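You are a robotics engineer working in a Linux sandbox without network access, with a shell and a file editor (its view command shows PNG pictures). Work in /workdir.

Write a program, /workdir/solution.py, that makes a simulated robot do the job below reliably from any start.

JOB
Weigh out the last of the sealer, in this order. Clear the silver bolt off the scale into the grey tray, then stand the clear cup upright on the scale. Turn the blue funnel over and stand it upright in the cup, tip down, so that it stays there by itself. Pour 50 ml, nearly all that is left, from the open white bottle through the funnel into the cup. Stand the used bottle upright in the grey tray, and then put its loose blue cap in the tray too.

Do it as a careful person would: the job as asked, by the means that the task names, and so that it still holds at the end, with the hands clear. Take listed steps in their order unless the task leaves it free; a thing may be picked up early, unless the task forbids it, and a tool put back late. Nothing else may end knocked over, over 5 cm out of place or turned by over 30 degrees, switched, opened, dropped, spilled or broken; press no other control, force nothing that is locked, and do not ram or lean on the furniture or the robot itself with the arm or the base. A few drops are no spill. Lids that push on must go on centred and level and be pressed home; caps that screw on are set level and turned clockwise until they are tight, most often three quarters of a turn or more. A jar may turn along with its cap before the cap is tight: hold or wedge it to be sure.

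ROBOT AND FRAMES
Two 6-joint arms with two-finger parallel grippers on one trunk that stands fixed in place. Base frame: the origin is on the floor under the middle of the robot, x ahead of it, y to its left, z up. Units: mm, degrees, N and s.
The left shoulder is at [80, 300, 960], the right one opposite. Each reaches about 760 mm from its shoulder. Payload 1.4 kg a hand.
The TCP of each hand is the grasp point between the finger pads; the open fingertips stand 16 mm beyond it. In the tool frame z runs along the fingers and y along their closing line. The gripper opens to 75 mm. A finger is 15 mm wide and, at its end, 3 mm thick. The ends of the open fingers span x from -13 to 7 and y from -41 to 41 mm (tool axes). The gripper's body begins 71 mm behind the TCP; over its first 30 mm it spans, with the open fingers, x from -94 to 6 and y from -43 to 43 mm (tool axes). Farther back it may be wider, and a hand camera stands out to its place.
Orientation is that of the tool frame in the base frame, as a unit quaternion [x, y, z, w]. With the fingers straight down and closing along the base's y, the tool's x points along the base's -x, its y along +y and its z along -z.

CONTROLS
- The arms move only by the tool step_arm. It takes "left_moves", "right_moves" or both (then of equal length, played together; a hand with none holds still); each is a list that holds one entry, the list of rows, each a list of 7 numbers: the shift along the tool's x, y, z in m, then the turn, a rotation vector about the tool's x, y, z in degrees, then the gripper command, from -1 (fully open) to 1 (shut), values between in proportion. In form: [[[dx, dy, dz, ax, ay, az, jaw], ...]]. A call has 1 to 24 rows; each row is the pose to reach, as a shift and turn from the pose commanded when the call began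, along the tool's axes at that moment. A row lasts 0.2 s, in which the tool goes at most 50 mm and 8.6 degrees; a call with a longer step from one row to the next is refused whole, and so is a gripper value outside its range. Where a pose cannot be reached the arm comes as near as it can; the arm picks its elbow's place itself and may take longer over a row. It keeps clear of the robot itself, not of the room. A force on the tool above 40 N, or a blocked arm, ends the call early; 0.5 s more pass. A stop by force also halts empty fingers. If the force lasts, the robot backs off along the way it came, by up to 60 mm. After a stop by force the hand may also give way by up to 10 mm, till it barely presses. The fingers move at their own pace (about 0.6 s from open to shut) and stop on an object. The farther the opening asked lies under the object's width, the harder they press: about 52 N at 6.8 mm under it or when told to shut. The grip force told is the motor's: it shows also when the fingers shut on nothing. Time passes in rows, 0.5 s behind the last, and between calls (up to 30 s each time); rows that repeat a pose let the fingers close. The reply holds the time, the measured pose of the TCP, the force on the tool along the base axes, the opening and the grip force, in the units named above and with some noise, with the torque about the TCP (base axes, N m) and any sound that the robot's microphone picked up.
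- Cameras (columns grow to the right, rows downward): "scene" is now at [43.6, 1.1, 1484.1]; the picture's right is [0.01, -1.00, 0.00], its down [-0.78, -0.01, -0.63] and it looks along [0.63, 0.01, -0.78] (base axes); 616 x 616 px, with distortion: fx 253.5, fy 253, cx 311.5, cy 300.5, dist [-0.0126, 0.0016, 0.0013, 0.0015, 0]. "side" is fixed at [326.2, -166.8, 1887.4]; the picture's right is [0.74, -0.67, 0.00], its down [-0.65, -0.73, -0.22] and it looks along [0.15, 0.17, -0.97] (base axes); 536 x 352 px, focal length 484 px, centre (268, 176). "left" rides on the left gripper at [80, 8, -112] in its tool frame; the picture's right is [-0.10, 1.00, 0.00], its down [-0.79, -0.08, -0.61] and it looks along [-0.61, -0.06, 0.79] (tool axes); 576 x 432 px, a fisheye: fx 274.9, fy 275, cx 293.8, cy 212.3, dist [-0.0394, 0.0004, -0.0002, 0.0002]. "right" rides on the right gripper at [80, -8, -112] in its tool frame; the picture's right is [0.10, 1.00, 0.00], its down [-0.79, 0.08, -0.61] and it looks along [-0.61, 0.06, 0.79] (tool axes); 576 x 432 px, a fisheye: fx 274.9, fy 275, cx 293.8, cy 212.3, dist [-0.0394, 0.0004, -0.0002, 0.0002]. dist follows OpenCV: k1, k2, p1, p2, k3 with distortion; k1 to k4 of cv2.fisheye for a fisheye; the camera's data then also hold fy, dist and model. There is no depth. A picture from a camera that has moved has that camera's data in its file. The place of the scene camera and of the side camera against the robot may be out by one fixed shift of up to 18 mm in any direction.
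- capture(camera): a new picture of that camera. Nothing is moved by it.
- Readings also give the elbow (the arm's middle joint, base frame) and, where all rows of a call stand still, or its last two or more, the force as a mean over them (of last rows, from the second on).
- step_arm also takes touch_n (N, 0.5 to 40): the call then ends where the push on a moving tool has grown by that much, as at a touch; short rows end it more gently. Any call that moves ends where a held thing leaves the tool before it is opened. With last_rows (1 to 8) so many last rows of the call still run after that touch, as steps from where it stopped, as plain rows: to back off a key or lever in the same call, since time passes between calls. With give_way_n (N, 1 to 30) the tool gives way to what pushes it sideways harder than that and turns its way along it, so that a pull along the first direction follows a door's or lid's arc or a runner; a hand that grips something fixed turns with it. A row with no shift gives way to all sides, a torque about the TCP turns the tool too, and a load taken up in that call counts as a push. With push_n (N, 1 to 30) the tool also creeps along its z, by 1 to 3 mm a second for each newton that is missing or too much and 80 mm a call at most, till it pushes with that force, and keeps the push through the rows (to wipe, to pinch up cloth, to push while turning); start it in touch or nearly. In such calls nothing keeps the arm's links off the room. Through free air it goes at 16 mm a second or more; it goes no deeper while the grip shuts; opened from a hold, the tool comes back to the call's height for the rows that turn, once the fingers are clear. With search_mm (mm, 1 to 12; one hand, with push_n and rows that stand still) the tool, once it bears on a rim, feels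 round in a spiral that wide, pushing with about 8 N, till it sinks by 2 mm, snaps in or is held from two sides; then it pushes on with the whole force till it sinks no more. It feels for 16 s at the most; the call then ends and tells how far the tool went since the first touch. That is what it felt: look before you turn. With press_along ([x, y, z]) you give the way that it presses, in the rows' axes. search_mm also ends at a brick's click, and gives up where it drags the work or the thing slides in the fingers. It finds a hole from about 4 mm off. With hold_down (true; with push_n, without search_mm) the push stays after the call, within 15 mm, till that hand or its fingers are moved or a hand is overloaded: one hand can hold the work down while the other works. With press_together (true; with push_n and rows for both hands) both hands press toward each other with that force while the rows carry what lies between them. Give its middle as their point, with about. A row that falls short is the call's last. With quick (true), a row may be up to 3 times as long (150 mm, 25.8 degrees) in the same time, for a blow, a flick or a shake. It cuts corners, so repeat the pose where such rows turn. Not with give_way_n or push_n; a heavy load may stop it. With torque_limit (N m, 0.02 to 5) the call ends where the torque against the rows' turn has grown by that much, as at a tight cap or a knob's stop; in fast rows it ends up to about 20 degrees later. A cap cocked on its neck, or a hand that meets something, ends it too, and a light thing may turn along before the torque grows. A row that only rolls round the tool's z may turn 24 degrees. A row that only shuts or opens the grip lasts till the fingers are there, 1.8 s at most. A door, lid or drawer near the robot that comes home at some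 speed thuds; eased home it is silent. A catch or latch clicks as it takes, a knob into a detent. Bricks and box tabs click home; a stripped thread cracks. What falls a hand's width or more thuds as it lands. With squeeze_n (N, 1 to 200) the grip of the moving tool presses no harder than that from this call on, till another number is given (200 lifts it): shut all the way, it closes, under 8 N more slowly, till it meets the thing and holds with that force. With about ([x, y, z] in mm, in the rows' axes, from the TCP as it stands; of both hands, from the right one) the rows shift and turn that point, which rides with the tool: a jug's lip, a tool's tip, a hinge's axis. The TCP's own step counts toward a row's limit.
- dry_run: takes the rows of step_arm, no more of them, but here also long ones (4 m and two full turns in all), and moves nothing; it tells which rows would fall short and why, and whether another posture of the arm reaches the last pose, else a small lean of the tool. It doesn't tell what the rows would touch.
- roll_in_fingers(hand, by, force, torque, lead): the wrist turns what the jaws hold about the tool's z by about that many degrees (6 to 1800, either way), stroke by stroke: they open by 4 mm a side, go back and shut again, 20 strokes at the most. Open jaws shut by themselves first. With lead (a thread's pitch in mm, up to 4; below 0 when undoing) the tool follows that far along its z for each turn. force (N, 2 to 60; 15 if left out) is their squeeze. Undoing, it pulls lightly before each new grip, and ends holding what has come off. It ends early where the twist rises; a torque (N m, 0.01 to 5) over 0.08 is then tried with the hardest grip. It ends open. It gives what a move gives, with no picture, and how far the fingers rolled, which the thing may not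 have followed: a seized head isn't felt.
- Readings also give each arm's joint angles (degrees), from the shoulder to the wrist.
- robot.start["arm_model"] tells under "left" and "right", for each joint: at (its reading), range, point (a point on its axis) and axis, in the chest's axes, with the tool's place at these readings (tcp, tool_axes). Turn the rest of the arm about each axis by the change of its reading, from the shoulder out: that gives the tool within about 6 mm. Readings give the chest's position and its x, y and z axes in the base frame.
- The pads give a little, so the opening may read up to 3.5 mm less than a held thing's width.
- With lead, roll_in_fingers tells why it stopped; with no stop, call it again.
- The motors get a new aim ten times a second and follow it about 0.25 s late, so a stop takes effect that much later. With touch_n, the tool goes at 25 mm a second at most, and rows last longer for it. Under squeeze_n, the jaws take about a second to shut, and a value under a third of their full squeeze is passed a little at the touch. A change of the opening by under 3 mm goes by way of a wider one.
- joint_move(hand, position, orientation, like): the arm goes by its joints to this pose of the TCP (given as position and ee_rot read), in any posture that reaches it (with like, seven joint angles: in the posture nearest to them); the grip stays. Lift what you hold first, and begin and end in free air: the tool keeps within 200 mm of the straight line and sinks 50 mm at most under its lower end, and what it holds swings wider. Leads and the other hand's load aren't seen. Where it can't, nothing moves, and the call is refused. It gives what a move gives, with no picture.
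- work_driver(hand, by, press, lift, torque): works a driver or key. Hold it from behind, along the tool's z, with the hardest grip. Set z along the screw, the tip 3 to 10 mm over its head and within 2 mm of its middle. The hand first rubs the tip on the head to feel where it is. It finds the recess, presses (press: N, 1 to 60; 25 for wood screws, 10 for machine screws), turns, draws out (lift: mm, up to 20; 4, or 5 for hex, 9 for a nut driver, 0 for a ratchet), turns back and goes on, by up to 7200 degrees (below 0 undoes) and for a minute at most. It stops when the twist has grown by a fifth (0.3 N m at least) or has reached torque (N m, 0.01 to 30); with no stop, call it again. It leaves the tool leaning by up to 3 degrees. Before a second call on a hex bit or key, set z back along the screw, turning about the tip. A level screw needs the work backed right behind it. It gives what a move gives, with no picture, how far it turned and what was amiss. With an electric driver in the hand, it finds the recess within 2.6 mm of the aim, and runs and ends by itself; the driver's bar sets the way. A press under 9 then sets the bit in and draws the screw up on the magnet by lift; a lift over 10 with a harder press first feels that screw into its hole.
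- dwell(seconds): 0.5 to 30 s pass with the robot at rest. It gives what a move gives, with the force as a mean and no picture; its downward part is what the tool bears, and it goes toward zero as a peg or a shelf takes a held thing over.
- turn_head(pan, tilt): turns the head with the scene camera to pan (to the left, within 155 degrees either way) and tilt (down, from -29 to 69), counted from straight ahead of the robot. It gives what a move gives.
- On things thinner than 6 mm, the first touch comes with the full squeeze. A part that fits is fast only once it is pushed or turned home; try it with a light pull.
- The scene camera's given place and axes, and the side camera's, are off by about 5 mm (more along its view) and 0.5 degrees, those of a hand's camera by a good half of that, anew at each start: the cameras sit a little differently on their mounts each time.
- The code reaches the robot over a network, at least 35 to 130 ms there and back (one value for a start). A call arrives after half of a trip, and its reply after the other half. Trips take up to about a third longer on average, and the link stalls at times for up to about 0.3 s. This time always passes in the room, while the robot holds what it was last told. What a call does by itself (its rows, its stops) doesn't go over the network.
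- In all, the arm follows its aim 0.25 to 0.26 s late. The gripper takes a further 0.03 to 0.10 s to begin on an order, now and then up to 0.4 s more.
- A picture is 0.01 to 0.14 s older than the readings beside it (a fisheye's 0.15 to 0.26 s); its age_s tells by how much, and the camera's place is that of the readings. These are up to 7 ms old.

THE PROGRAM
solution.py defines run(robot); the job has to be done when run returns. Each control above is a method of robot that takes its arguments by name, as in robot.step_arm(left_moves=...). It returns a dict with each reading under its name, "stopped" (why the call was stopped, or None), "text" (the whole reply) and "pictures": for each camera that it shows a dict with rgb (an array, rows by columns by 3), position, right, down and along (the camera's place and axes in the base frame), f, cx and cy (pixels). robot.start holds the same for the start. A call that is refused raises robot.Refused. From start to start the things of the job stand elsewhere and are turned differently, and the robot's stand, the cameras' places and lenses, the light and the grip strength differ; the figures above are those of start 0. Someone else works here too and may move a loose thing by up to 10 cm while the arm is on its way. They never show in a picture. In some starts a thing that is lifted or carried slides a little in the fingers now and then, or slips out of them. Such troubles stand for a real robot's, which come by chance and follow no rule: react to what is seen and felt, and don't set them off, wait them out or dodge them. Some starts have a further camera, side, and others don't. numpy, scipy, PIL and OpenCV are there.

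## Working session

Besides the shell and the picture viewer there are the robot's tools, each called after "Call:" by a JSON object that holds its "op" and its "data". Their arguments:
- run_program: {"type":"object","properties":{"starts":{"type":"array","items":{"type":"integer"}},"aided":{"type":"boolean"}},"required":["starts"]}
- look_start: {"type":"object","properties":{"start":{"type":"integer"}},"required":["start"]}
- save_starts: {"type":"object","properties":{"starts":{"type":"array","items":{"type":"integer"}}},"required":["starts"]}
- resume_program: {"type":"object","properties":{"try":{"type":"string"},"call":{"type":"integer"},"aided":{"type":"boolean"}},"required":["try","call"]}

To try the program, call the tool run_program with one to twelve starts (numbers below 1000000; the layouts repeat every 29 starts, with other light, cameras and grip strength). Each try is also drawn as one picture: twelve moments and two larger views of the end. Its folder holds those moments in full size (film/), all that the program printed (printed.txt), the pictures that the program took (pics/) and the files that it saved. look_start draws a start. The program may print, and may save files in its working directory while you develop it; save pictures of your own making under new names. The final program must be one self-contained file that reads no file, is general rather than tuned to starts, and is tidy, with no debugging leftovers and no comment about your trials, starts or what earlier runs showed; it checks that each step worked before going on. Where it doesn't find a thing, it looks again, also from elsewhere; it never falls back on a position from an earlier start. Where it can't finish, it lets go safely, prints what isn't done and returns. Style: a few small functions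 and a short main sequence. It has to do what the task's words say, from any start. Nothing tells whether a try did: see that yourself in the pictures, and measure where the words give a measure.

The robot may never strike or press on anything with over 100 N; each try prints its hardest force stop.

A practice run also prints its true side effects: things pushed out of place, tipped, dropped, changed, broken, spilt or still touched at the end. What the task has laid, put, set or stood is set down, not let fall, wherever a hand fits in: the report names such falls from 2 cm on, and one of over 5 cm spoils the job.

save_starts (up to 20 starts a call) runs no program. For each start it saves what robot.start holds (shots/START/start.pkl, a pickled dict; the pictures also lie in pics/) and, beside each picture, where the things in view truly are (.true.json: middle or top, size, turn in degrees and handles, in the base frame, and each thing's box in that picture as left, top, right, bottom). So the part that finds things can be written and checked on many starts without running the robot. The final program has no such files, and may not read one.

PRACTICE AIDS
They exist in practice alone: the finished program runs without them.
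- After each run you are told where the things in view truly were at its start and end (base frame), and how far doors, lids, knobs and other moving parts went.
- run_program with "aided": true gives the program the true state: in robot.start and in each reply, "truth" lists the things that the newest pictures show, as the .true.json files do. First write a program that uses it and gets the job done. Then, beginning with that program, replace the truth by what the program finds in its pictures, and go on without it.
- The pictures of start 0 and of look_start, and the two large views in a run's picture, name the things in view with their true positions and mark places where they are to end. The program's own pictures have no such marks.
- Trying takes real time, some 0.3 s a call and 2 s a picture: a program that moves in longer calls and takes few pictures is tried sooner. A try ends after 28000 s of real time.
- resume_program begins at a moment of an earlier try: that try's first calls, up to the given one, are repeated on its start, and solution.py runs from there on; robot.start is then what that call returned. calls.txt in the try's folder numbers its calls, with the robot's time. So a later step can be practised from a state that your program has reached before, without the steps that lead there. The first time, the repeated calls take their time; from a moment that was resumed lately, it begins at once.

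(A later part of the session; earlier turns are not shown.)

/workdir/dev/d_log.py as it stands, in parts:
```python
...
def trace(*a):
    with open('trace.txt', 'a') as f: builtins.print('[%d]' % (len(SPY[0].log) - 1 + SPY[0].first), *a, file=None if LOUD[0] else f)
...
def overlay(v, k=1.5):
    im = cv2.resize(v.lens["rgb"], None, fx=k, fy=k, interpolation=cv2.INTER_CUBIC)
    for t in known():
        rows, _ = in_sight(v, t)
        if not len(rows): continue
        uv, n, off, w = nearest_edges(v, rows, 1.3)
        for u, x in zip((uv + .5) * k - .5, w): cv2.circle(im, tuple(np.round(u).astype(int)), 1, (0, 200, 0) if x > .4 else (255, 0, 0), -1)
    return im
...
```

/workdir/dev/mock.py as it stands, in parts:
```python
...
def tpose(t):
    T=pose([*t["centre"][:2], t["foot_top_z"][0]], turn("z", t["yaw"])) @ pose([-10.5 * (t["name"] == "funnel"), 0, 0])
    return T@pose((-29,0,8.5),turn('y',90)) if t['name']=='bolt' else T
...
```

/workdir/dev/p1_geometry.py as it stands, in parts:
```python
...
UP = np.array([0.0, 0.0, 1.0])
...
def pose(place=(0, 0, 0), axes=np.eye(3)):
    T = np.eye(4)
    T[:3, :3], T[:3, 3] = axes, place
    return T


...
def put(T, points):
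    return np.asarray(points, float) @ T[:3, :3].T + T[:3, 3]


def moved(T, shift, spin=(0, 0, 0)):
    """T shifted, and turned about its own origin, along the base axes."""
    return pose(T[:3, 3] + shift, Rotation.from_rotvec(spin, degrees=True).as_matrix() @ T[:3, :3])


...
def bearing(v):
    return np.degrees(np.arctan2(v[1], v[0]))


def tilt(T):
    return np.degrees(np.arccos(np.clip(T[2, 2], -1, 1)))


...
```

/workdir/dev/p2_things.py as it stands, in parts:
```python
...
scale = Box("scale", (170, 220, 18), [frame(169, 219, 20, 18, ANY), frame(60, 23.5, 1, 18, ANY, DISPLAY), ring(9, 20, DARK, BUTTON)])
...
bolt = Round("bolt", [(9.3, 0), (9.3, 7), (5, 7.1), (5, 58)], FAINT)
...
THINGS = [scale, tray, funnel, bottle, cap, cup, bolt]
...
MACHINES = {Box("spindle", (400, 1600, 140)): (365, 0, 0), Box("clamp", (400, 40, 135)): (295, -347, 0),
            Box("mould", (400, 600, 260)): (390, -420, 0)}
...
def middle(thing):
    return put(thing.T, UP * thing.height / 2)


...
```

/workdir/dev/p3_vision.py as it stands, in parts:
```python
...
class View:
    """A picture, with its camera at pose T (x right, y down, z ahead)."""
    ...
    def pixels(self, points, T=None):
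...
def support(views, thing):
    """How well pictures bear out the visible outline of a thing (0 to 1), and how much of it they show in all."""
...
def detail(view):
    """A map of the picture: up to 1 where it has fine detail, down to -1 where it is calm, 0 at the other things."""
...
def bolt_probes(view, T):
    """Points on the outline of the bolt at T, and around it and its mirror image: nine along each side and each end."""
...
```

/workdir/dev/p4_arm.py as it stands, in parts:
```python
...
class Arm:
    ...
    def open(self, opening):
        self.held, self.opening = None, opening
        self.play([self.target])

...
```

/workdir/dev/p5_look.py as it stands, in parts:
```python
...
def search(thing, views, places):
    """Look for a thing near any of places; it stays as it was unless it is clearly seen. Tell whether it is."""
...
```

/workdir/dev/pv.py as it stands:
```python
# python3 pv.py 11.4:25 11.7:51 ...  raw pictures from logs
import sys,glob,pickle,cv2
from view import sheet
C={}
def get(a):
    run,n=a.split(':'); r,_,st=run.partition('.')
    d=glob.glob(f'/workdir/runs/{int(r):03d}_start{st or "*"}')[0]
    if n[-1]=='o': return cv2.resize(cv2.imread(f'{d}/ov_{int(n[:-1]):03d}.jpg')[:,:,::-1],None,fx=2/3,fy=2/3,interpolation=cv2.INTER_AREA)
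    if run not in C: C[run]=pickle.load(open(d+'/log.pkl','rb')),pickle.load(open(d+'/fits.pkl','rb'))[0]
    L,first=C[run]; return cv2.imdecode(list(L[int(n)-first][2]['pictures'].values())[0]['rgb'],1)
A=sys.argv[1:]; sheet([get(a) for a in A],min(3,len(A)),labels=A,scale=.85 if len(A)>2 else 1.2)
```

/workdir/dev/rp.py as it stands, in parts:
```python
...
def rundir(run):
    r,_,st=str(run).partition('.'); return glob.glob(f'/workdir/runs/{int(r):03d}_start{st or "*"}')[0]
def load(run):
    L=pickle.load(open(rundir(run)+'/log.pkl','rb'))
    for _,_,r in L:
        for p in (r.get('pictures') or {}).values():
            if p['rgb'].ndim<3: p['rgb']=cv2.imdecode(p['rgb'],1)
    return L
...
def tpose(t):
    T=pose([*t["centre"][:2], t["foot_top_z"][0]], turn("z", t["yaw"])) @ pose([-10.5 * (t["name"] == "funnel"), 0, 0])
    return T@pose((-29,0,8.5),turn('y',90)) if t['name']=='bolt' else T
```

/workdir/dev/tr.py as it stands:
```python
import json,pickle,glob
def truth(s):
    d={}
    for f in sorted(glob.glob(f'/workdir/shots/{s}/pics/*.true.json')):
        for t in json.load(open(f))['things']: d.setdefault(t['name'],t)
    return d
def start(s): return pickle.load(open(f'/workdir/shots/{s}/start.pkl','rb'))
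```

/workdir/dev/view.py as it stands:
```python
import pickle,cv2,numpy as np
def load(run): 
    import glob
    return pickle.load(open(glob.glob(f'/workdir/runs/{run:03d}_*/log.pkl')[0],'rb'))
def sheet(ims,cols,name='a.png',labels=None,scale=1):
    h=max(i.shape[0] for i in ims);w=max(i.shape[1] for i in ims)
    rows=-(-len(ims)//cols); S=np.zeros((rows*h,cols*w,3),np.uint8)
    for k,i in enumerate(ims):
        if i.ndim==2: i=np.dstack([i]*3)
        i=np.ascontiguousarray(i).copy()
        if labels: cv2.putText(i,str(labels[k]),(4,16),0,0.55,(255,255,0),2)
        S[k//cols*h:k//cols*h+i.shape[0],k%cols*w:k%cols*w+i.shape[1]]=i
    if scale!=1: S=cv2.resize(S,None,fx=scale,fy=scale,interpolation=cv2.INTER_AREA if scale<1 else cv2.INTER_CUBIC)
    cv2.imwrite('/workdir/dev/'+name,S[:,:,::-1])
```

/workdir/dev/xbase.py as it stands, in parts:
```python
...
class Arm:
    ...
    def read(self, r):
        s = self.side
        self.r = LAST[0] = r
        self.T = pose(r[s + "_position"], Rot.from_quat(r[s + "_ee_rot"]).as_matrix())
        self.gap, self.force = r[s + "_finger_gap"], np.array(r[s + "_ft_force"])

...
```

View /workdir/dev/a.png

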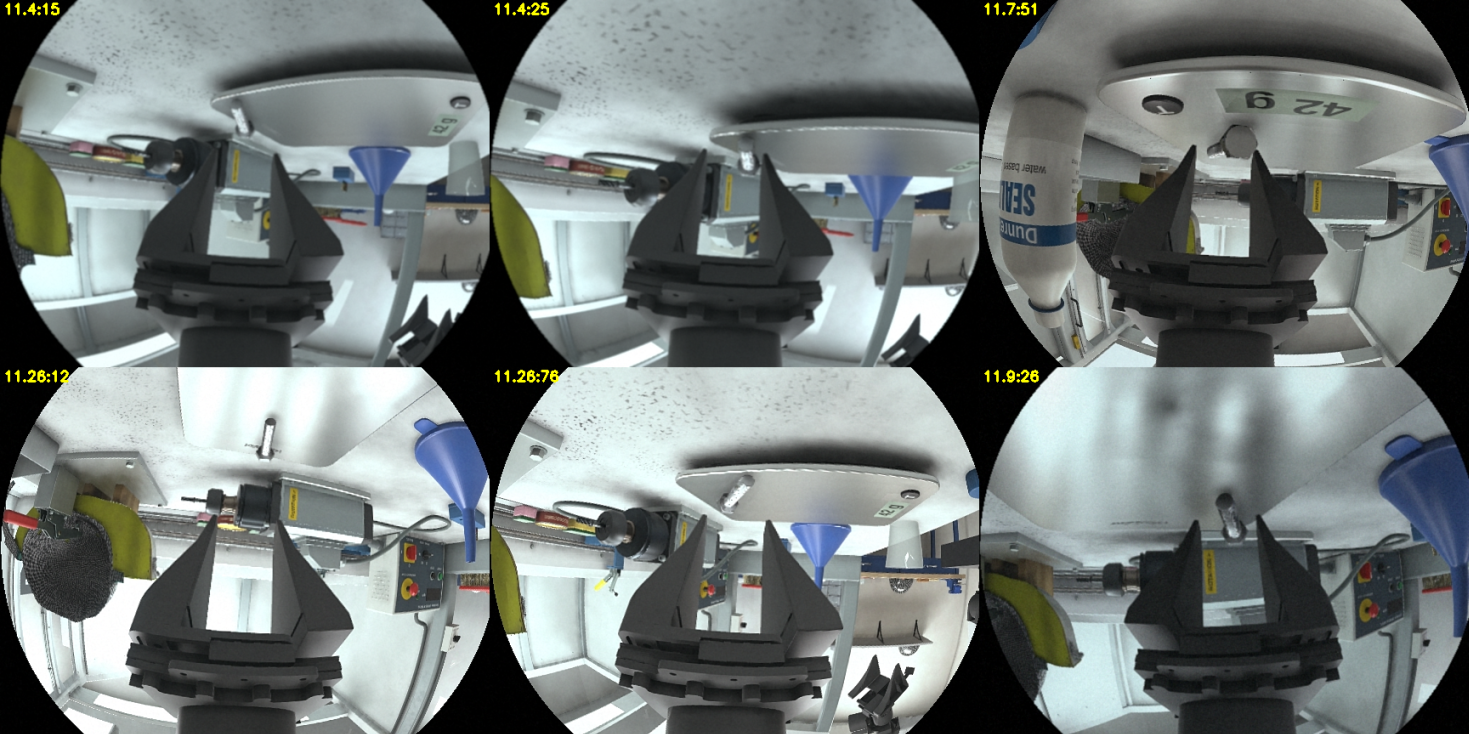

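```bash
cd /workdir/dev; sed -n 1,22p ../runs/011_start26/trace.txt | cut -c1-230; echo; grep -E "^\[(9[0-9]|10[0-9]|53[5-9]|54[0-9]|55[0-9]|56[0-9]|57[0-9]|58[0-9]|59[0-9]|60[0-9])\]" ../runs/011_start9/trace.txt | cut -c1-210; grep -E "^ *9[0-9]" ../runs/011_start9/calls.txt | cut -c1-150; python3 pv.py 11.26:12o 11.26:15o 11.26:25o 11.9:544 11.9:100 11.9:550
```

```text
[4] locate scale 1 50 0.64 [0. 0. 0.] False
[4] locate funnel 1 50 0.77 [ 0.9 -3.3  0.5] False
[4] locate bottle 1 50 0.51 [0.  7.2 0. ] False
[4] locate tray 1 50 0.61 [-17.6  10.9   0.5] False
[4] locate cap 1 50 0.85 [1.6 3.1 0. ] False
[4] locate cup 1 50 0.88 [ 1.7 -1.2  0. ] False
[8] locate tray 3 9 0.60 [-7.2 -0.4  0.5] False
[8] locate bolt 3 4 0.53 [-26.4  -2.4  -0.5] 178
[9] == clear_bolt cpu 11
[12] locate bolt 1 9 0.58 [-27.4  -6.4  -0.5] 181
[12] look r err [-10.6  -3.3 -13.7] [-3.7  2.6  1.4] gap 36.0 sca 0.70/0.4 (0 0 0); tra 0.86/0.3 (-7 -1 1); fun 0.69/0.8 (3 -0 1); bol 0.41/1.0 (-28 -7 -0)
[15] locate bolt 1 9 0.37 [-42.5  -8.6  -0.5] 181
[15] look r err [-10.7  -3.5 -13.2] [-3.9  2.4  1.3] gap 36.0 sca 0.79/0.6 (0 0 0); tra 0.76/0.3 (-8 -1 1); fun 0.67/0.8 (3 0 1); bol 0.26/1.0 (-43 -8 -0)
[18] locate bolt 1 9 0.52 [-37.9  -8.4  -0.5] 181
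[18] look r err [-11.3  -2.7 -14.1] [-3.9  2.4  1.5] gap 36.0 sca 0.73/0.5 (0 0 0); tra 0.85/0.2 (-8 -1 1); fun 0.70/1.0 (2 0 1); bol 0.30/1.0 (-38 -8 -0)
[21] locate bolt 1 9 0.40 [-49.1 -10.4  -0.5] 181
[21] look r err [-11.1  -2.4 -13.1] [-3.9  2.4  1.5] gap 36.0 sca 0.81/0.8 (0 0 0); tra 0.79/0.2 (-8 -1 1); fun 0.69/1.0 (2 1 1); bol 0.20/1.0 (-49 -10 -0)
[22]       true bolt [629.  -6. 827.] tilt 0 yaw -126.0
[25] locate bolt 1 9 0.57 [  8.8 139.8  -0.5] 150
[25] look r err [-12.   -1.2 -13.4] [-3.9  2.5  1.7] gap 36.0 sca 0.63/0.7 (0 0 0); tra 0.60/0.1 (-8 -1 1); fun 0.71/0.7 (3 1 1); bol 0.11/1.0 (9 140 -0)
[25] Trouble: no room or no reach for the right hand to move the bolt
[35] == clear_bolt cpu 23

[90] locate bolt 1 9 0.50 [-6.5 -2.9 -0.5] -2
[90] look l err [-9.8  6.8 -4.6] [ 4.1  2.3 -2.9] gap 36.0 sca 0.60/0.4 (0 0 0); fun 0.56/0.6 (0 1 1); bol 0.18/1.0 (-7 -3 -0)
[96]       true bolt [632. 160. 827.] tilt 0 yaw -160.0
[98]       true bolt [630. 160. 827.] tilt 0 yaw -161.0
[98] STOP stopped in row 5 (left hand): the held thing left the tool; the commanded pose is now the measured one
[98] Trouble: the left arm stopped: stopped in row 5 (left hand): the held thing left the tool; the commanded pose is now the measured one
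[109] look l err [-7.8  8.5 -4.7] [ 3.3  1.2 -2.7] gap 75.0 sca 0.78/1.0 (0 0 0); tra 0.78/0.7 (-1 -2 1); fun 0.81/1.0 (1 -0 1); bot 0.62/1.0 (-1 -0 0); cap 0.81/1.0 (-0 -0 0); cup 0.76/1.0 (-1 1 0); bol 0.11/1
[535]       true lid [ 566. -246.  864.] tilt 2 yaw -110.0
[536]       true lid [ 571. -246.  834.] tilt 1 yaw -110.0
[537]       true lid [ 567. -245.  824.] tilt 1 yaw -109.0
[538]       true lid [ 568. -245.  813.] tilt 1 yaw -109.0
[544] locate cap 2 9 0.51 [ 2.6 -2.4 -1.5] False
[544] Trouble: the cap is out of sight
[556] look l err [-8.9  8.8 -4.5] [ 3.4  1.2 -2.3] gap 74.6 sca 0.80/0.9 (0 0 0); tra 0.57/0.8 (-8 -6 1); fun 0.63/0.6 (1 -2 -1) t170/170; bot 0.60/0.6 (3 -2 -1); cap 0.36/0.7 (5 -2 -1); cup 0.90/0.7 (1 -0 0); 
[558] look r err [-3.9  3.7  4.3] [-0.6 -3.2  0.4] gap 74.6 sca 0.68/0.8 (0 0 0); tra 0.47/0.9 (-8 -6 1); fun 0.61/0.5 (2 -1 -1) t170/170; bot 0.64/0.7 (3 -1 -1); cap 0.39/0.7 (5 -2 -1); cup 0.71/0.7 (1 0 0); b
[558] locate cap 3 9 0.47 [ 1.  -1.7 -1.5] False
[558] locate cap 3 50 0.47 [ 1.1 -2.  -1.5] False
[565] look l err [-8.3 12.3 -2.6] [ 4.5  0.7 -2.2] gap 74.6 sca 0.85/0.9 (0 0 0); tra 0.60/0.9 (-8 -5 1); fun 0.69/0.8 (1 -1 -1) t170/170; bot 0.61/1.0 (2 -2 -1); cap 0.48/0.7 (4 -2 -1); cup 0.91/0.6 (1 -0 0); 
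[567] look r err [-4.9  9.   5.7] [ 0.5 -3.2  0.2] gap 74.6 sca 0.70/0.9 (0 0 0); tra 0.43/0.9 (-8 -4 1); fun 0.69/0.8 (1 0 -1) t170/170; bot 0.60/1.0 (2 -1 -1); cap 0.40/0.9 (4 -1 -1); cup 0.94/0.7 (1 1 0); bo
[567] locate cap 3 9 0.54 [ 1.  -0.7 -1.5] False
[567] locate cap 3 50 0.54 [ 1.  -0.7 -1.5] False
[574] look l err [-6.6  3.3 -2.8] [ 2.3  1.2 -3.4] gap 74.6 sca 0.70/0.9 (0 0 0); tra 0.71/0.5 (-7 -5 1); fun 0.60/0.7 (1 -0 -1) t170/170; bot 0.50/1.0 (2 -1 -1); cap 0.09/0.6 (5 -2 -1); cup 0.75/0.8 (1 0 0); b
[576] look r err [-4.9  1.   1.6] [-1.  -2.7  0.3] gap 74.6 sca 0.77/0.4 (0 0 0); tra 0.50/0.9 (-7 -5 1); fun 0.69/0.5 (1 -0 -1) t170/170; bot 0.61/0.9 (2 -1 -1); cap 0.32/0.7 (5 -1 -1); cup 0.57/0.8 (1 0 0); b
[576] locate cap 3 9 0.39 [ 0.5 -1.8 -1.5] False
[576] locate cap 3 50 0.39 [ 0.4 -1.7 -1.5] False
[576] Trouble: not found: cap
[589] look l err [-7.8  9.4 -4.2] [ 3.3  1.3 -2.2] gap 74.6 sca 0.81/0.9 (0 0 0); tra 0.59/0.8 (-7 -5 1); fun 0.60/0.6 (1 -1 -1) t170/170; bot 0.68/0.6 (2 -1 -1); cap 0.36/0.7 (4 -2 -1); cup 0.91/0.7 (1 -0 0); 
[591] look r err [-3.7  2.8  4.5] [-0.5 -3.2  0.2] gap 74.6 sca 0.69/0.8 (0 0 0); tra 0.48/0.9 (-7 -4 1); fun 0.62/0.5 (1 -0 -1) t170/170; bot 0.65/0.7 (2 -0 -1); cap 0.37/0.7 (5 -1 -1); cup 0.77/0.6 (1 0 0); b
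[591] locate cap 3 9 0.47 [ 0.8 -1.2 -1.5] False
[591] locate cap 3 50 0.47 [ 0.7 -1.1 -1.5] False
[598] look l err [-7.3 11.9 -2.6] [ 4.5  0.9 -2.3] gap 74.6 sca 0.85/0.9 (0 0 0); tra 0.63/0.9 (-7 -4 1); fun 0.69/0.8 (1 -0 -1) t170/170; bot 0.61/1.0 (2 -1 -1); cap 0.46/0.7 (4 -1 -1); cup 0.89/0.6 (1 0 0); b
[600] look r err [-4.7  8.7  5. ] [ 0.6 -3.2  0.2] gap 74.6 sca 0.75/0.9 (0 0 0); tra 0.43/0.9 (-7 -4 1); fun 0.68/0.8 (1 1 -1) t170/170; bot 0.62/1.0 (1 0 -1); cap 0.43/0.9 (4 -1 -1); cup 0.92/0.7 (1 1 0); bol
[600] locate cap 3 9 0.55 [ 0.7 -0.2 -1.5] False
[604] end cpu 156
90 137.8 s capture
91 140.4 s step_arm
92 141.2 s step_arm
93 141.9 s step_arm
94 142.7 s step_arm
95 143.5 s step_arm
96 145.2 s step_arm
97 146.3 s dwell
98 148.5 s step_arm
99 149.5 s dwellTraceback (most recent call last):
  File "/workdir/dev/pv.py", line 11, in <module>
    A=sys.argv[1:]; sheet([get(a) for a in A],min(3,len(A)),labels=A,scale=.85 if len(A)>2 else 1.2)
                           ~~~^^^
  File "/workdir/dev/pv.py", line 10, in get
    L,first=C[run]; return cv2.imdecode(list(L[int(n)-first][2]['pictures'].values())[0]['rgb'],1)
                                        ~~~~~~~~~~~~~~~~~~~~~~~~~~~~~~~~~~~~~~~~~~~~~^^^
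IndexError: list index out of range
```

View /workdir/dev/a.png

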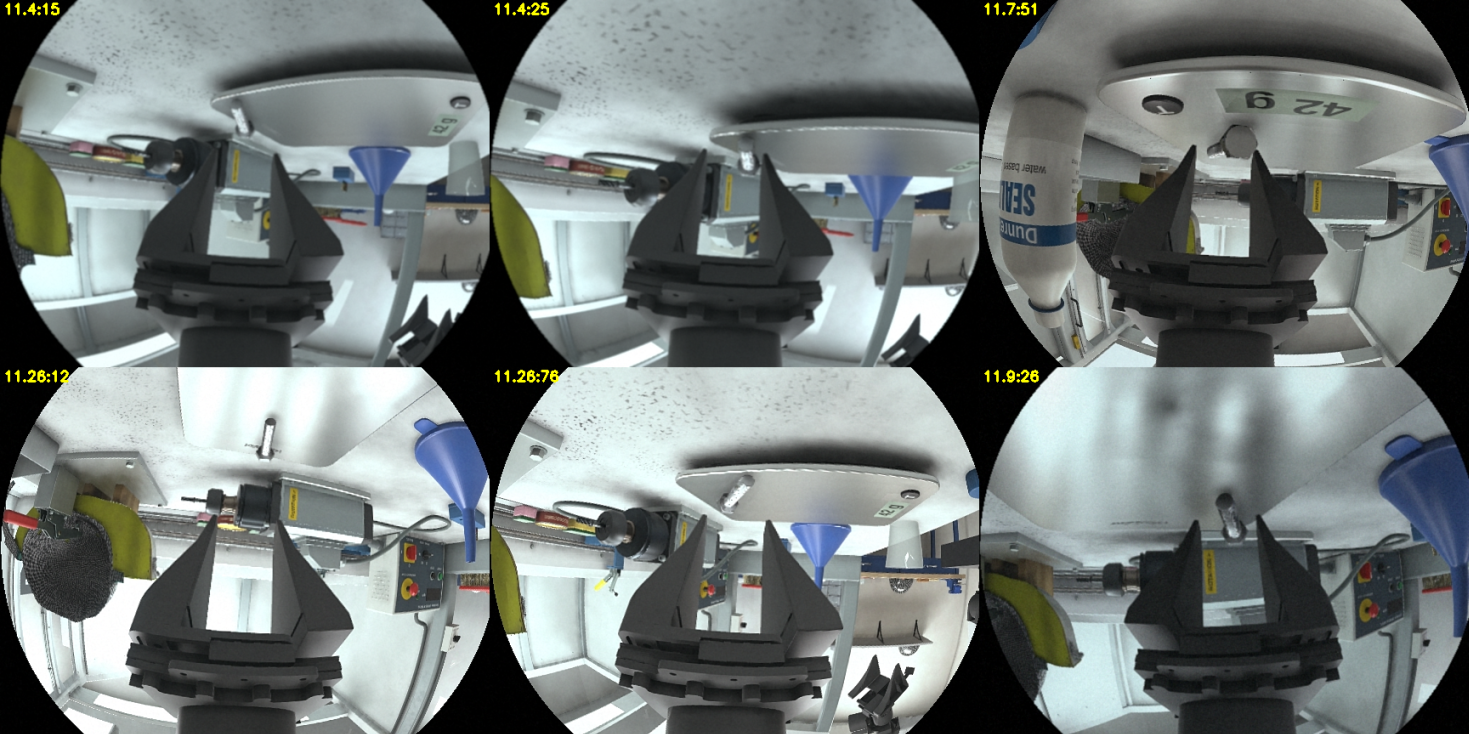

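```bash
cd /workdir/dev; cat > fv.py <<'EOF'
# fitted views from logs: exec(open('fv.py').read()); v=fitted('11.4',12)
exec(open('/workdir/dev/rp.py').read())
print=builtins.print
_C={}
def logs(run):
    if run not in _C:
        L=pickle.load(open(rundir(run)+'/log.pkl','rb')); first,F=pickle.load(open(rundir(run)+'/fits.pkl','rb'))
        tr,al={},{}
        for i,(_,_,r) in enumerate(L):
            al={**al,**{t['name']:t for t in r.get('truth') or []}}; tr[i+first]=al
        _C[run]=L,first,F,tr
    return _C[run]
def fitted(run,n):
    L,first,F,tr=logs(run); (cam,p),=L[n-first][2]['pictures'].items(); v=View({**p,'rgb':cv2.imdecode(p['rgb'],1)})
    v.T=F[n][0]; v.open=np.unpackbits(F[n][1])[:v.open.size].reshape(v.open.shape); v.cam=cam; v.truth=tr[n]
    for t in THINGS: t.T=F[n][2].get(t.name); t.lost=t.T is None
    for box, offset in MACHINES.items(): box.T = pose(scale.T[:3, 3] + offset)
    v.off=middle(scale)-tr[n]['kitchen scale']['centre'] if tr[n] else 0
    return v
def crop(v,c,r=60,k=3,im=None):
    return cv2.resize(cv2.getRectSubPix(v.lens['rgb'] if im is None else im,(2*r,2*r),tuple(map(float,c))),None,fx=k,fy=k,interpolation=cv2.INTER_CUBIC)
EOF
cat > w9.py <<'EOF'
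exec(open('fv.py').read())
IM=[]
for run,n in (('11.26',12),('11.26',18),('11.4',12),('11.26',57)):
    v=fitted(run,n); T=moved(tpose(v.truth['bolt']),v.off); c=v.pixels(put(T,UP*29)); r=50
    im=crop(v,c,r); dd=np.dstack([crop(v,c,r,3,((detail(v)+1)*127).astype(np.uint8))]*3)
    for x,P in ((dd,bolt.T),(im,T)):
        for i,u in enumerate((v.pixels(bolt_probes(v,P))-c+r)*3): cv2.circle(x,tuple(u.round().astype(int)),1,(255,0,0) if i<36 else (0,0,255),-1)
    IM.append(np.vstack([im,dd]))
v=fitted('11.9',556); a=crop(v,v.pixels(middle(cap))*1.5,50,3,overlay(v)); v=fitted('11.9',567); IM.append(np.vstack([a,crop(v,v.pixels(middle(cap))*1.5,50,3,overlay(v))]))
sheet(IM,5)
EOF
python3 w9.py && echo ok
```

```text
ok
```

View /workdir/dev/a.png

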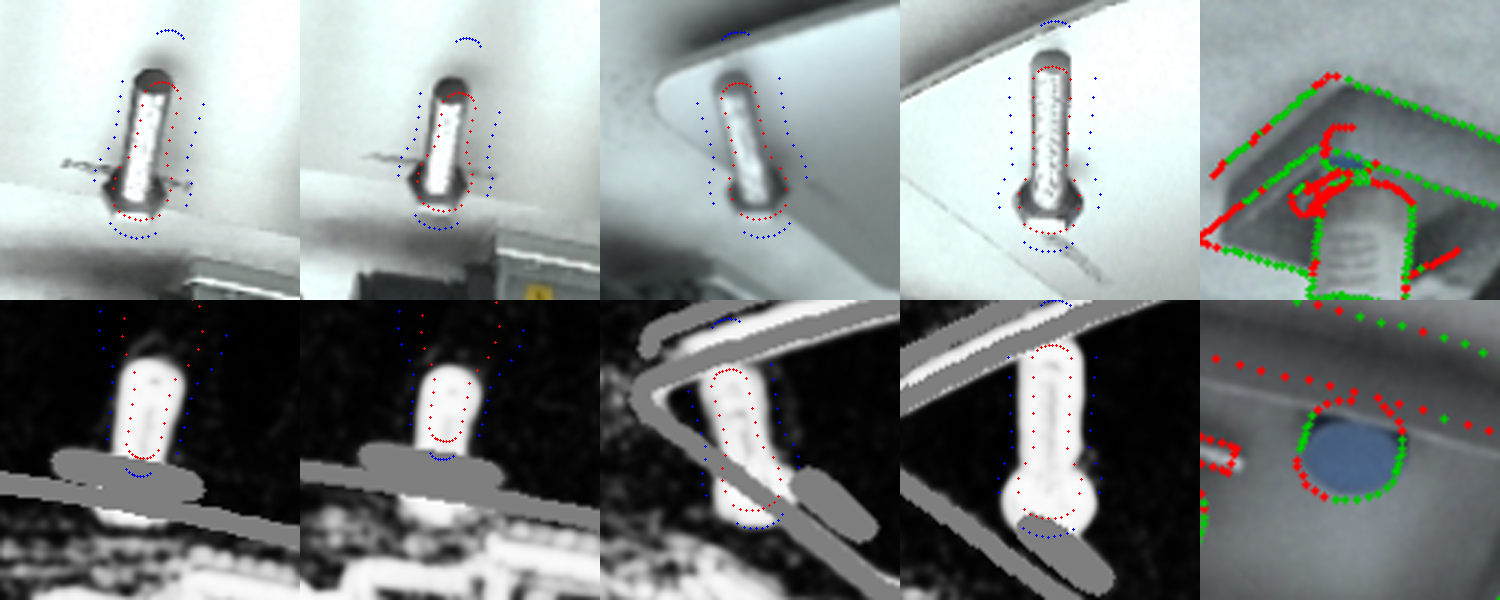

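```bash
cd /workdir/dev; cat > ev.py <<'EOF'
# events of aided runs: movements of things that are not gripped, grips and releases
import sys,glob,pickle,re,numpy as np
S={'kitchen scale':'scale','scrap tray':'tray','funnel':'funnel','laminate sealer bottle':'bottle','lid':'cap','mixing cup':'cup','bolt':'bolt'}
r,_,st=sys.argv[1].partition('.')
for d in sorted(glob.glob(f'/workdir/runs/{int(r):03d}_start{st or "*"}')):
    L=pickle.load(open(d+'/log.pkl','rb')); first=pickle.load(open(d+'/fits.pkl','rb'))[0]; cur={}; out=[]; shut={'left':None,'right':None}
    steps={int(a):b for a,b in re.findall(r'\[(\d+)\] == (\w+)',open(d+'/trace.txt').read())}
    for i,(n,k,rep) in enumerate(L,first):
        was=dict(shut)
        for s in shut:
            if s+'_moves' in k:
                if k[s+'_moves'][0][-1][6]<1: shut[s]=None
                elif not shut[s]: shut[s]=min(cur,key=lambda x:np.linalg.norm(cur[x][:3]-rep[s+'_position'])+200*(x in('scale','tray'))); out.append('%s+%s(%.0f)'%(s[0],shut[s],rep[s+'_finger_gap']))
        for t in rep.get('truth') or []:
            if t['name'] not in S: continue
            x=S[t['name']]; p=np.r_[t['centre'],t['tilt']]
            if x in cur and abs(p-cur[x]).max()<=1.5: continue
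            if x in cur and not(x in was.values() and x in shut.values()): out.append('[%d]%s%s%s'%(i,x,'v' if x in was.values() else '',str((p-cur[x])[:3].astype(int).tolist()).replace(' ',''))+(' t%d>%d'%(cur[x][3],p[3]) if abs(p-cur[x])[3]>1 else ''))
            cur[x]=p
        if i in steps: out.append('|'+steps[i].upper())
    print(d[-8:],' '.join(out),'END funnel',cur['funnel'][3],'cup',cur['cup'][:2]-cur['scale'][:2],'\n')
EOF
python3 ev.py 11
```

```text
1_start0 |CLEAR_BOLT r+bolt(18) |STAND_CUP l+cup(61) [67]cupv[0,2,-6] t6>0 [68]cup[-2,0,0] |STAND_FUNNEL l+funnel(16) r+funnel(5) |SEAT_FUNNEL [125]cup[-1,2,1] [126]funnelv[-2,-5,0] t174>172 [127]funnel[2,-6,-1] t172>165 |POUR r+bottle(65) |STOW_BOTTLE [276]bottlev[-6,0,-2] t5>1 |STOW_CAP r+cap(32) [322]tray[-3,0,0] [322]bottle[-2,0,0] END funnel 165.0 cup [  0. -10.] 

1_start1 |CLEAR_BOLT r+bolt(57) [34]boltv[0,-2,0] [34]tray[0,-2,0] |STAND_CUP l+cup(61) [66]cupv[2,0,-6] |STAND_FUNNEL l+funnel(16) r+funnel(8) |SEAT_FUNNEL [123]cup[2,2,0] [124]funnelv[3,-4,0] t175>178 [125]cup[7,-3,0] [125]funnel[6,-7,-2] t178>163 |POUR r+bottle(65) |STOW_BOTTLE [321]bottlev[-7,-2,-2] t5>0 |STOW_CAP r+cap(33) [357]bolt[-3,0,0] [357]tray[-3,-1,0] END funnel 163.0 cup [ 15. -13.] 

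_start18 |CLEAR_BOLT l+bolt(8) [34]boltv[1,0,-4] t2>0 r+bolt(56) [57]bolt[-2,1,0] |STAND_CUP l+cup(61) [97]cupv[1,1,-2] |STAND_FUNNEL l+funnel(16) [116]funnel[0,-2,1] r+funnel(6) |SEAT_FUNNEL [154]cup[-3,-2,0] [157]funnelv[0,-2,0] |POUR r+bottle(65) [183]cup[-3,6,0] [183]funnel[6,4,1] t173>176 [184]funnel[-1,2,0] t176>179 [186]funnel[0,2,-1] |STOW_BOTTLE [365]bottlev[-7,-3,-2] t5>0 |STOW_CAP r+cap(32) [398]bolt[-1,-2,0] [398]tray[-2,-2,0] END funnel 180.0 cup [-1. -6.] 

1_start2 |CLEAR_BOLT l+bolt(57) [38]boltv[2,-1,-8] [48]bolt[49,27,0] r+bolt(8) [77]boltv[0,0,0] t2>0 |STAND_CUP l+cup(62) [108]cupv[3,-1,-8] |STAND_FUNNEL l+funnel(16) [127]funnel[0,-2,1] r+funnel(6) |SEAT_FUNNEL [169]cup[2,4,1] [170]funnelv[3,-3,0] t174>177 [171]cup[1,-2,-1] [171]funnel[2,-6,-3] t177>163 |POUR r+bottle(65) [192]bottle[0,2,0] [294]cup[9,25,0] [294]funnel[8,24,2] |STOW_BOTTLE [298]cup[6,14,0] [298]funnel[6,12,-1] [305]bottlev[-4,-1,-1] t3>0 |STOW_CAP r+cap(33) END funnel 163.0 cup [26. 25.] 

_start26 |CLEAR_BOLT [22]bolt[-3,-55,0] |CLEAR_BOLT |CLEAR_BOLT |CLEAR_BOLT |CLEAR_BOLT END funnel 0.0 cup [-160.  130.] 

1_start4 |CLEAR_BOLT |CLEAR_BOLT |CLEAR_BOLT |CLEAR_BOLT |CLEAR_BOLT END funnel 0.0 cup [-160.  130.] 

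1_start7 |CLEAR_BOLT l+bolt(8) [25]bolt[0,0,0] t0>4 [35]boltv[1,0,-1] t3>0 |CLEAR_BOLT |CLEAR_BOLT |CLEAR_BOLT |CLEAR_BOLT END funnel 0.0 cup [-160.  130.] 

1_start9 |CLEAR_BOLT |CLEAR_BOLT |CLEAR_BOLT |CLEAR_BOLT l+bolt(8) [96]bolt[-1,2,0] |CLEAR_BOLT l+bolt(8) [139]bolt[-3,3,0] [149]boltv[-1,0,-2] r+bolt(57) [172]bolt[-2,0,0] [184]bolt[-4,-1,0] [184]tray[-3,-1,0] |STAND_CUP l+cup(61) [212]cupv[1,-2,-2] |STAND_FUNNEL l+funnel(17) r+funnel(6) |SEAT_FUNNEL [272]funnelv[1,-3,0] t174>172 [273]funnel[-2,-5,0] t172>170 |POUR r+bottle(64) |STOW_BOTTLE [503]bottlev[-5,-3,-1] t4>0 [504]bottle[-5,4,0] |STOW_CAP r+cap(33) [540]tray[-2,1,0] END funnel 170.0 cup [  1. -11.] 
```

```bash
cd /workdir/dev; cat > f1.py <<'EOF'
exec(open('fv.py').read())
import re
for run in sys.argv[1:]:
    L,first,F,tr=logs(run); txt=open(rundir(run)+'/trace.txt').read(); n0=int(re.search(r'\[(\d+)\] == seat',txt)[1]); print(run); ns=[n for n in sorted(F) if n>n0]
    for n in ns[:10]+ns[-1:]:
        T,C=F[n][2]['funnel'],F[n][2]['cup']; t=tr[n]['funnel']; v=fitted(run,n)
        print('  ',n,v.cam[0],'tip',(put(T,UP*125)-C[:3,3]).round(),'lean %.0f to %.0f tab %.0f'%(180-tilt(T),bearing(-T[:3,2]),bearing(T[:3,0])),'| true',180-t['tilt'],t['yaw'],t['foot_top_z'],'err',(put(T,(10.5,0,62.5))-t['centre']-v.off).round(),'cup',(middle(cup)-tr[n]['mixing cup']['centre']-v.off).round(),'sup %.2f/%.1f'%support([v],funnel))
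EOF
python3 f1.py 11.0 11.1 11.2
```

```text
11.0
   115 r tip [ -2.   2. 103.] lean 14 to -149 tab 133 | true 14 136.0 [902.0, 1057.0] err [-1.  0.  1.] cup [0. 1. 0.] sup 0.70/0.7
   119 r tip [-2. -2. 80.] lean 11 to -153 tab 134 | true 11 137.0 [882.0, 1033.0] err [-1.  1.  1.] cup [0. 3. 0.] sup 0.72/0.7
   123 r tip [-1.  2. 16.] lean 6 to 133 tab 135 | true 6 138.0 [826.0, 963.0] err [-0.  0.  0.] cup [0. 2. 0.] sup 0.70/0.5
   129 r tip [-1.  4.  6.] lean 6 to 137 tab 135 | true 15 148.0 [800.0, 965.0] err [-0. 12.  2.] cup [1. 0. 0.] sup 0.09/0.6
   134 l tip [-1.  4.  6.] lean 6 to 137 tab 135 | true 15 148.0 [800.0, 965.0] err [-0. 11.  2.] cup [ 1. -0.  0.] sup 0.18/0.6
   136 r tip [-1.  5.  6.] lean 6 to 137 tab 135 | true 15 148.0 [800.0, 965.0] err [-0. 12.  2.] cup [1. 0. 0.] sup 0.19/0.3
   139 r tip [ 5. -1.  3.] lean 10 to -170 tab 134 | true 15 148.0 [800.0, 965.0] err [ 1. -1. -2.] cup [ 2. -0.  0.] sup 0.33/0.7
   142 r tip [ 5. -1.  3.] lean 10 to -170 tab 134 | true 15 148.0 [800.0, 965.0] err [ 1. -1. -2.] cup [ 2. -0.  0.] sup 0.24/0.7
   146 r tip [ 5. -1.  3.] lean 10 to -170 tab 135 | true 15 148.0 [800.0, 965.0] err [ 1. -1. -2.] cup [ 2. -0.  0.] sup 0.50/0.7
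   152 r tip [ 5. -1.  3.] lean 10 to -170 tab 134 | true 15 148.0 [800.0, 965.0] err [ 0. -1. -2.] cup [ 2. -0.  0.] sup 0.43/0.7
   325 r tip [ 4. -0.  0.] lean 11 to -171 tab 139 | true 15 150.0 [800.0, 966.0] err [ 0. -1. -5.] cup [3. 0. 0.] sup 1.00/0.0
11.1
   113 r tip [  0.   1. 102.] lean 14 to -155 tab 119 | true 14 119.0 [905.0, 1055.0] err [-2.  1.  1.] cup [ 1.  1. -0.] sup 0.65/0.8
   117 r tip [-0. -1. 81.] lean 10 to -161 tab 119 | true 10 119.0 [886.0, 1033.0] err [-1.  1.  1.] cup [ 1.  3. -0.] sup 0.61/0.8
   120 r tip [-1.  2. 16.] lean 6 to 121 tab 120 | true 5 120.0 [826.0, 963.0] err [-1. -0.  1.] cup [ 2.  2. -0.] sup 0.61/0.6
   127 r tip [1. 5. 5.] lean 6 to 126 tab 120 | true 17 118.0 [797.0, 967.0] err [-10.  11.   2.] cup [-8.  3. -0.] sup 0.07/0.6
   132 l tip [0. 5. 5.] lean 6 to 126 tab 120 | true 17 118.0 [797.0, 967.0] err [-10.  11.   2.] cup [-7.  3. -0.] sup 0.08/0.5
   134 r tip [0. 5. 5.] lean 6 to 126 tab 120 | true 17 118.0 [797.0, 967.0] err [-10.  12.   2.] cup [-7.  4. -0.] sup 0.24/0.3
   137 r tip [12.  1.  4.] lean 14 to 175 tab 119 | true 17 118.0 [797.0, 967.0] err [-2. -0. -1.] cup [ 1. -1.  0.] sup 0.38/0.7
   140 r tip [12.  2.  4.] lean 14 to 175 tab 119 | true 17 118.0 [797.0, 967.0] err [-2.  0. -1.] cup [ 1. -1.  0.] sup 0.47/0.7
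   144 r tip [12.  2.  4.] lean 14 to 175 tab 119 | true 17 118.0 [797.0, 967.0] err [-2.  0. -1.] cup [ 1. -1.  0.] sup 0.45/0.7
   150 r tip [12.  2.  4.] lean 14 to 175 tab 119 | true 17 118.0 [797.0, 967.0] err [-2.  0. -1.] cup [ 1. -1.  0.] sup 0.51/0.7
   367 r tip [11.  2.  3.] lean 13 to 175 tab 120 | true 17 118.0 [797.0, 967.0] err [-1.  1. -1.] cup [2. 0. 0.] sup 0.64/0.3
11.2
   156 r tip [-5. -2. 94.] lean 12 to -147 tab 133 | true 12 134.0 [898.0, 1049.0] err [-1. -1. -1.] cup [ 0. -0.  0.] sup 0.70/0.7
   159 r tip [-4. -2. 81.] lean 11 to -151 tab 134 | true 10 135.0 [885.0, 1035.0] err [-2. -0. -0.] cup [0. 1. 0.] sup 0.68/0.7
   163 r tip [-4. -0. 17.] lean 6 to 130 tab 135 | true 6 136.0 [826.0, 965.0] err [-1. -1.  1.] cup [1. 1. 0.] sup 0.68/0.6
   173 r tip [0. 5. 5.] lean 6 to 144 tab 135 | true 17 135.0 [796.0, 966.0] err [-5.  8.  3.] cup [-0. -0.  0.] sup 0.09/0.6
   179 r tip [17. -1.  5.] lean 17 to 164 tab 135 | true 17 135.0 [796.0, 966.0] err [ 1.  2. -1.] cup [0. 0. 0.] sup 0.48/0.7
   182 r tip [17. -1.  5.] lean 17 to 164 tab 135 | true 17 135.0 [796.0, 966.0] err [ 1.  2. -1.] cup [-0.  0.  0.] sup 0.63/0.5
   186 r tip [17. -1.  5.] lean 17 to 164 tab 135 | true 17 135.0 [796.0, 966.0] err [ 1.  2. -1.] cup [0. 0. 0.] sup 0.41/0.4
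   196 r tip [18. -2.  5.] lean 17 to 164 tab 135 | true 17 135.0 [796.0, 966.0] err [ 1.  2. -1.] cup [-0.  0.  0.] sup 0.57/0.5
   199 r tip [17.  1.  5.] lean 17 to 165 tab 136 | true 17 135.0 [796.0, 966.0] err [ 1.  5. -1.] cup [1. 1. 0.] sup 0.59/0.5
   204 r tip [17.  1.  5.] lean 17 to 165 tab 136 | true 17 135.0 [796.0, 966.0] err [ 1.  5. -1.] cup [1. 1. 0.] sup 0.00/0.0
   352 r tip [  1. -36.   5.] lean 17 to 165 tab 136 | true 17 141.0 [796.0, 967.0] err [-12. -31.  -2.] cup [ 3. -1.  0.] sup 0.00/0.2
```

```bash
cd /workdir/dev; grep -E "^\[(19[6-9]|20[0-9]|28[8-9]|29[0-9])\]" ../runs/011_start2/trace.txt | cut -c1-220; grep -E "^\[(17[8-9]|18[0-9])\]" ../runs/011_start18/trace.txt | cut -c1-220; python3 pv.py 11.2:293 11.2:291o && echo ok
```

```text
[196] look r err [ 1.1 -0.4 -3.1] [-4.1 -0.   3.6] gap 64.7 sca 0.62/0.8 (0 0 0); tra 0.46/0.6 (4 -6 1); fun 0.57/0.5 (1 2 -1) t163/163; bot 0.59/0.4 (6 -3 1) t2/2; cap 0.76/1.0 (2 -2 0); cup 0.13/1.0 (-0 0 0)
[196] pour 60.0 70
[197]       true laminate sealer bottle [ 611.  -41. 1010.] tilt 64 yaw -61.0
[199] look r err [ 3.7  0.9 -1.2] [-4.4  2.2  3.4] gap 64.7 sca 0.83/0.8 (0 0 0); tra 0.22/0.1 (4 -6 1); fun 0.59/0.5 (1 5 -1) t163/163; bot 0.64/0.4 (2 0 3) t64/64; cup 0.89/0.7 (1 1 0)
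[200]       true laminate sealer bottle [615. -46. 996.] tilt 84 yaw -25.0
[201]       true laminate sealer bottle [612. -44. 999.] tilt 85 yaw -23.0
[204] look r err [4.7 0.9 0.1] [-4.5  2.8  2.4] gap 64.7 sca 0.83/0.7 (0 0 0); tra 0.63/0.5 (5 -4 1); bot 0.65/0.4 (1 0 4) t84/85; cup 0.88/0.3 (1 1 0); bol 0.20/0.6 (2 -3 -2)
[204] read 42 0.867 0.117
[206] look l err [ -3.3   2.9 -12.2] [ 0.4  5.5 -1.7] gap 75.1 sca 0.69/0.9 (0 0 0); tra 0.82/0.7 (5 -4 1); fun 0.39/0.4 (1 5 -1) t163/163; cap 0.79/1.0 (2 -2 0); cup 0.72/0.5 (1 1 0); bol 0.26/0.5 (2 -3 -2)
[206] read 42 0.869 0.096
[207]       true laminate sealer bottle [ 613.  -45. 1005.] tilt 87 yaw -13.0
[288] look r err [ 8.1  4.7 -0.5] [-4.9  3.5  1.8] gap 64.4 sca 0.83/0.6 (0 0 0); tra 0.58/1.0 (5 -2 1); bot 0.61/0.4 (1 1 4) t103/105; cup 0.16/0.1 (1 -0 0); bol 0.32/1.0 (2 -3 -2)
[288] read 93 0.892 0.025
[290] look l err [ -3.7   2.2 -15.1] [ 1.2  5.7 -1.7] gap 75.1 sca 0.70/0.8 (0 0 0); tra 0.81/0.7 (5 -2 1); fun 0.58/0.4 (1 3 -1) t163/163; cap 0.80/1.0 (2 -3 0); cup 0.91/0.7 (1 -0 0); bol 0.23/0.6 (2 -3 -2)
[290] read 93 0.672 0.021
[293] look r err [ 8.1  4.7 -0.5] [-4.9  3.5  1.8] gap 64.4 sca 0.83/0.6 (0 0 0); tra 0.57/1.0 (5 -2 1); bot 0.60/0.4 (1 1 4) t103/105; cup 0.15/0.1 (1 -0 0); bol 0.33/1.0 (2 -3 -2)
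[293] read 93 0.893 0.026
[294]       true mixing cup [640.  61. 853.] tilt 0 yaw -82.0
[294]       true funnel [631.  69. 883.] tilt 163 yaw 132.0
[294]       true laminate sealer bottle [599. -46. 951.] tilt 76 yaw -37.0
[294] poured 51
[297] == stow_bottle cpu 69
[298]       true mixing cup [646.  75. 853.] tilt 0 yaw -65.0
[298]       true funnel [637.  81. 882.] tilt 163 yaw 141.0
[298]       true laminate sealer bottle [ 674. -207.  951.] tilt 4 yaw -89.0
[299]       true laminate sealer bottle [ 674. -207.  949.] tilt 4 yaw -89.0
[179] look r err [ 2.   4.3 -4.2] [-3.   1.   0.1] gap 65.0 sca 0.60/0.9 (0 0 0); tra 0.47/0.5 (-1 -2 1); fun 0.44/0.7 (1 6 -2) t173/173; bot 0.61/0.4 (-4 -2 2) t4/2; cap 0.70/1.0 (-0 -2 0); cup 0.18/1.0 (1 1 0)
[179] pour 120.0 80
[180]       true laminate sealer bottle [ 689.   66. 1017.] tilt 64 yaw 0.0
[182] look r err [ 5.9  7.9 -8.1] [-3.2  0.2 -0.2] gap 65.0 sca 0.80/0.6 (0 0 0); fun 0.57/0.5 (-0 5 -2) t173/173; bot 0.74/0.4 (-1 -2 2) t64/64; cup 0.81/0.8 (1 1 0)
[183]       true mixing cup [619.  94. 853.] tilt 0 yaw -101.0
[183]       true funnel [615. 105. 885.] tilt 176 yaw 142.0
[183]       true laminate sealer bottle [695.  65. 985.] tilt 82 yaw 31.0
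[184]       true funnel [614. 107. 885.] tilt 179 yaw 142.0
[184]       true laminate sealer bottle [ 695.   66. 1003.] tilt 84 yaw 34.0
[185]       true laminate sealer bottle [ 695.   66. 1007.] tilt 84 yaw 35.0
[186]       true laminate sealer bottle [ 695.   66. 1014.] tilt 85 yaw 35.0
[189] look r err [ 7.5  7.3 -8.9] [-3.1  0.6 -0.6] gap 65.0 sca 0.70/0.6 (0 0 0); fun 0.01/0.2 (-6 -2 -2) t173/180; bot 0.71/0.4 (-1 -3 1) t84/85; cup 0.48/0.8 (3 -2 0)
[189] read 42 0.802 0.074[ WARN:0@0.054] global loadsave.cpp:275 findDecoder imread_('/workdir/runs/011_start2/ov_291.jpg'): can't open/read file: check file path/integrity
Traceback (most recent call last):
  File "/workdir/dev/pv.py", line 11, in <module>
    A=sys.argv[1:]; sheet([get(a) for a in A],min(3,len(A)),labels=A,scale=.85 if len(A)>2 else 1.2)
                           ~~~^^^
  File "/workdir/dev/pv.py", line 8, in get
    if n[-1]=='o': return cv2.resize(cv2.imread(f'{d}/ov_{int(n[:-1]):03d}.jpg')[:,:,::-1],None,fx=2/3,fy=2/3,interpolation=cv2.INTER_AREA)
                                     ~~~~~~~~~~~~~~~~~~~~~~~~~~~~~~~~~~~~~~~~~~~^^^^^^^^^^
TypeError: 'NoneType' object is not subscriptable
```

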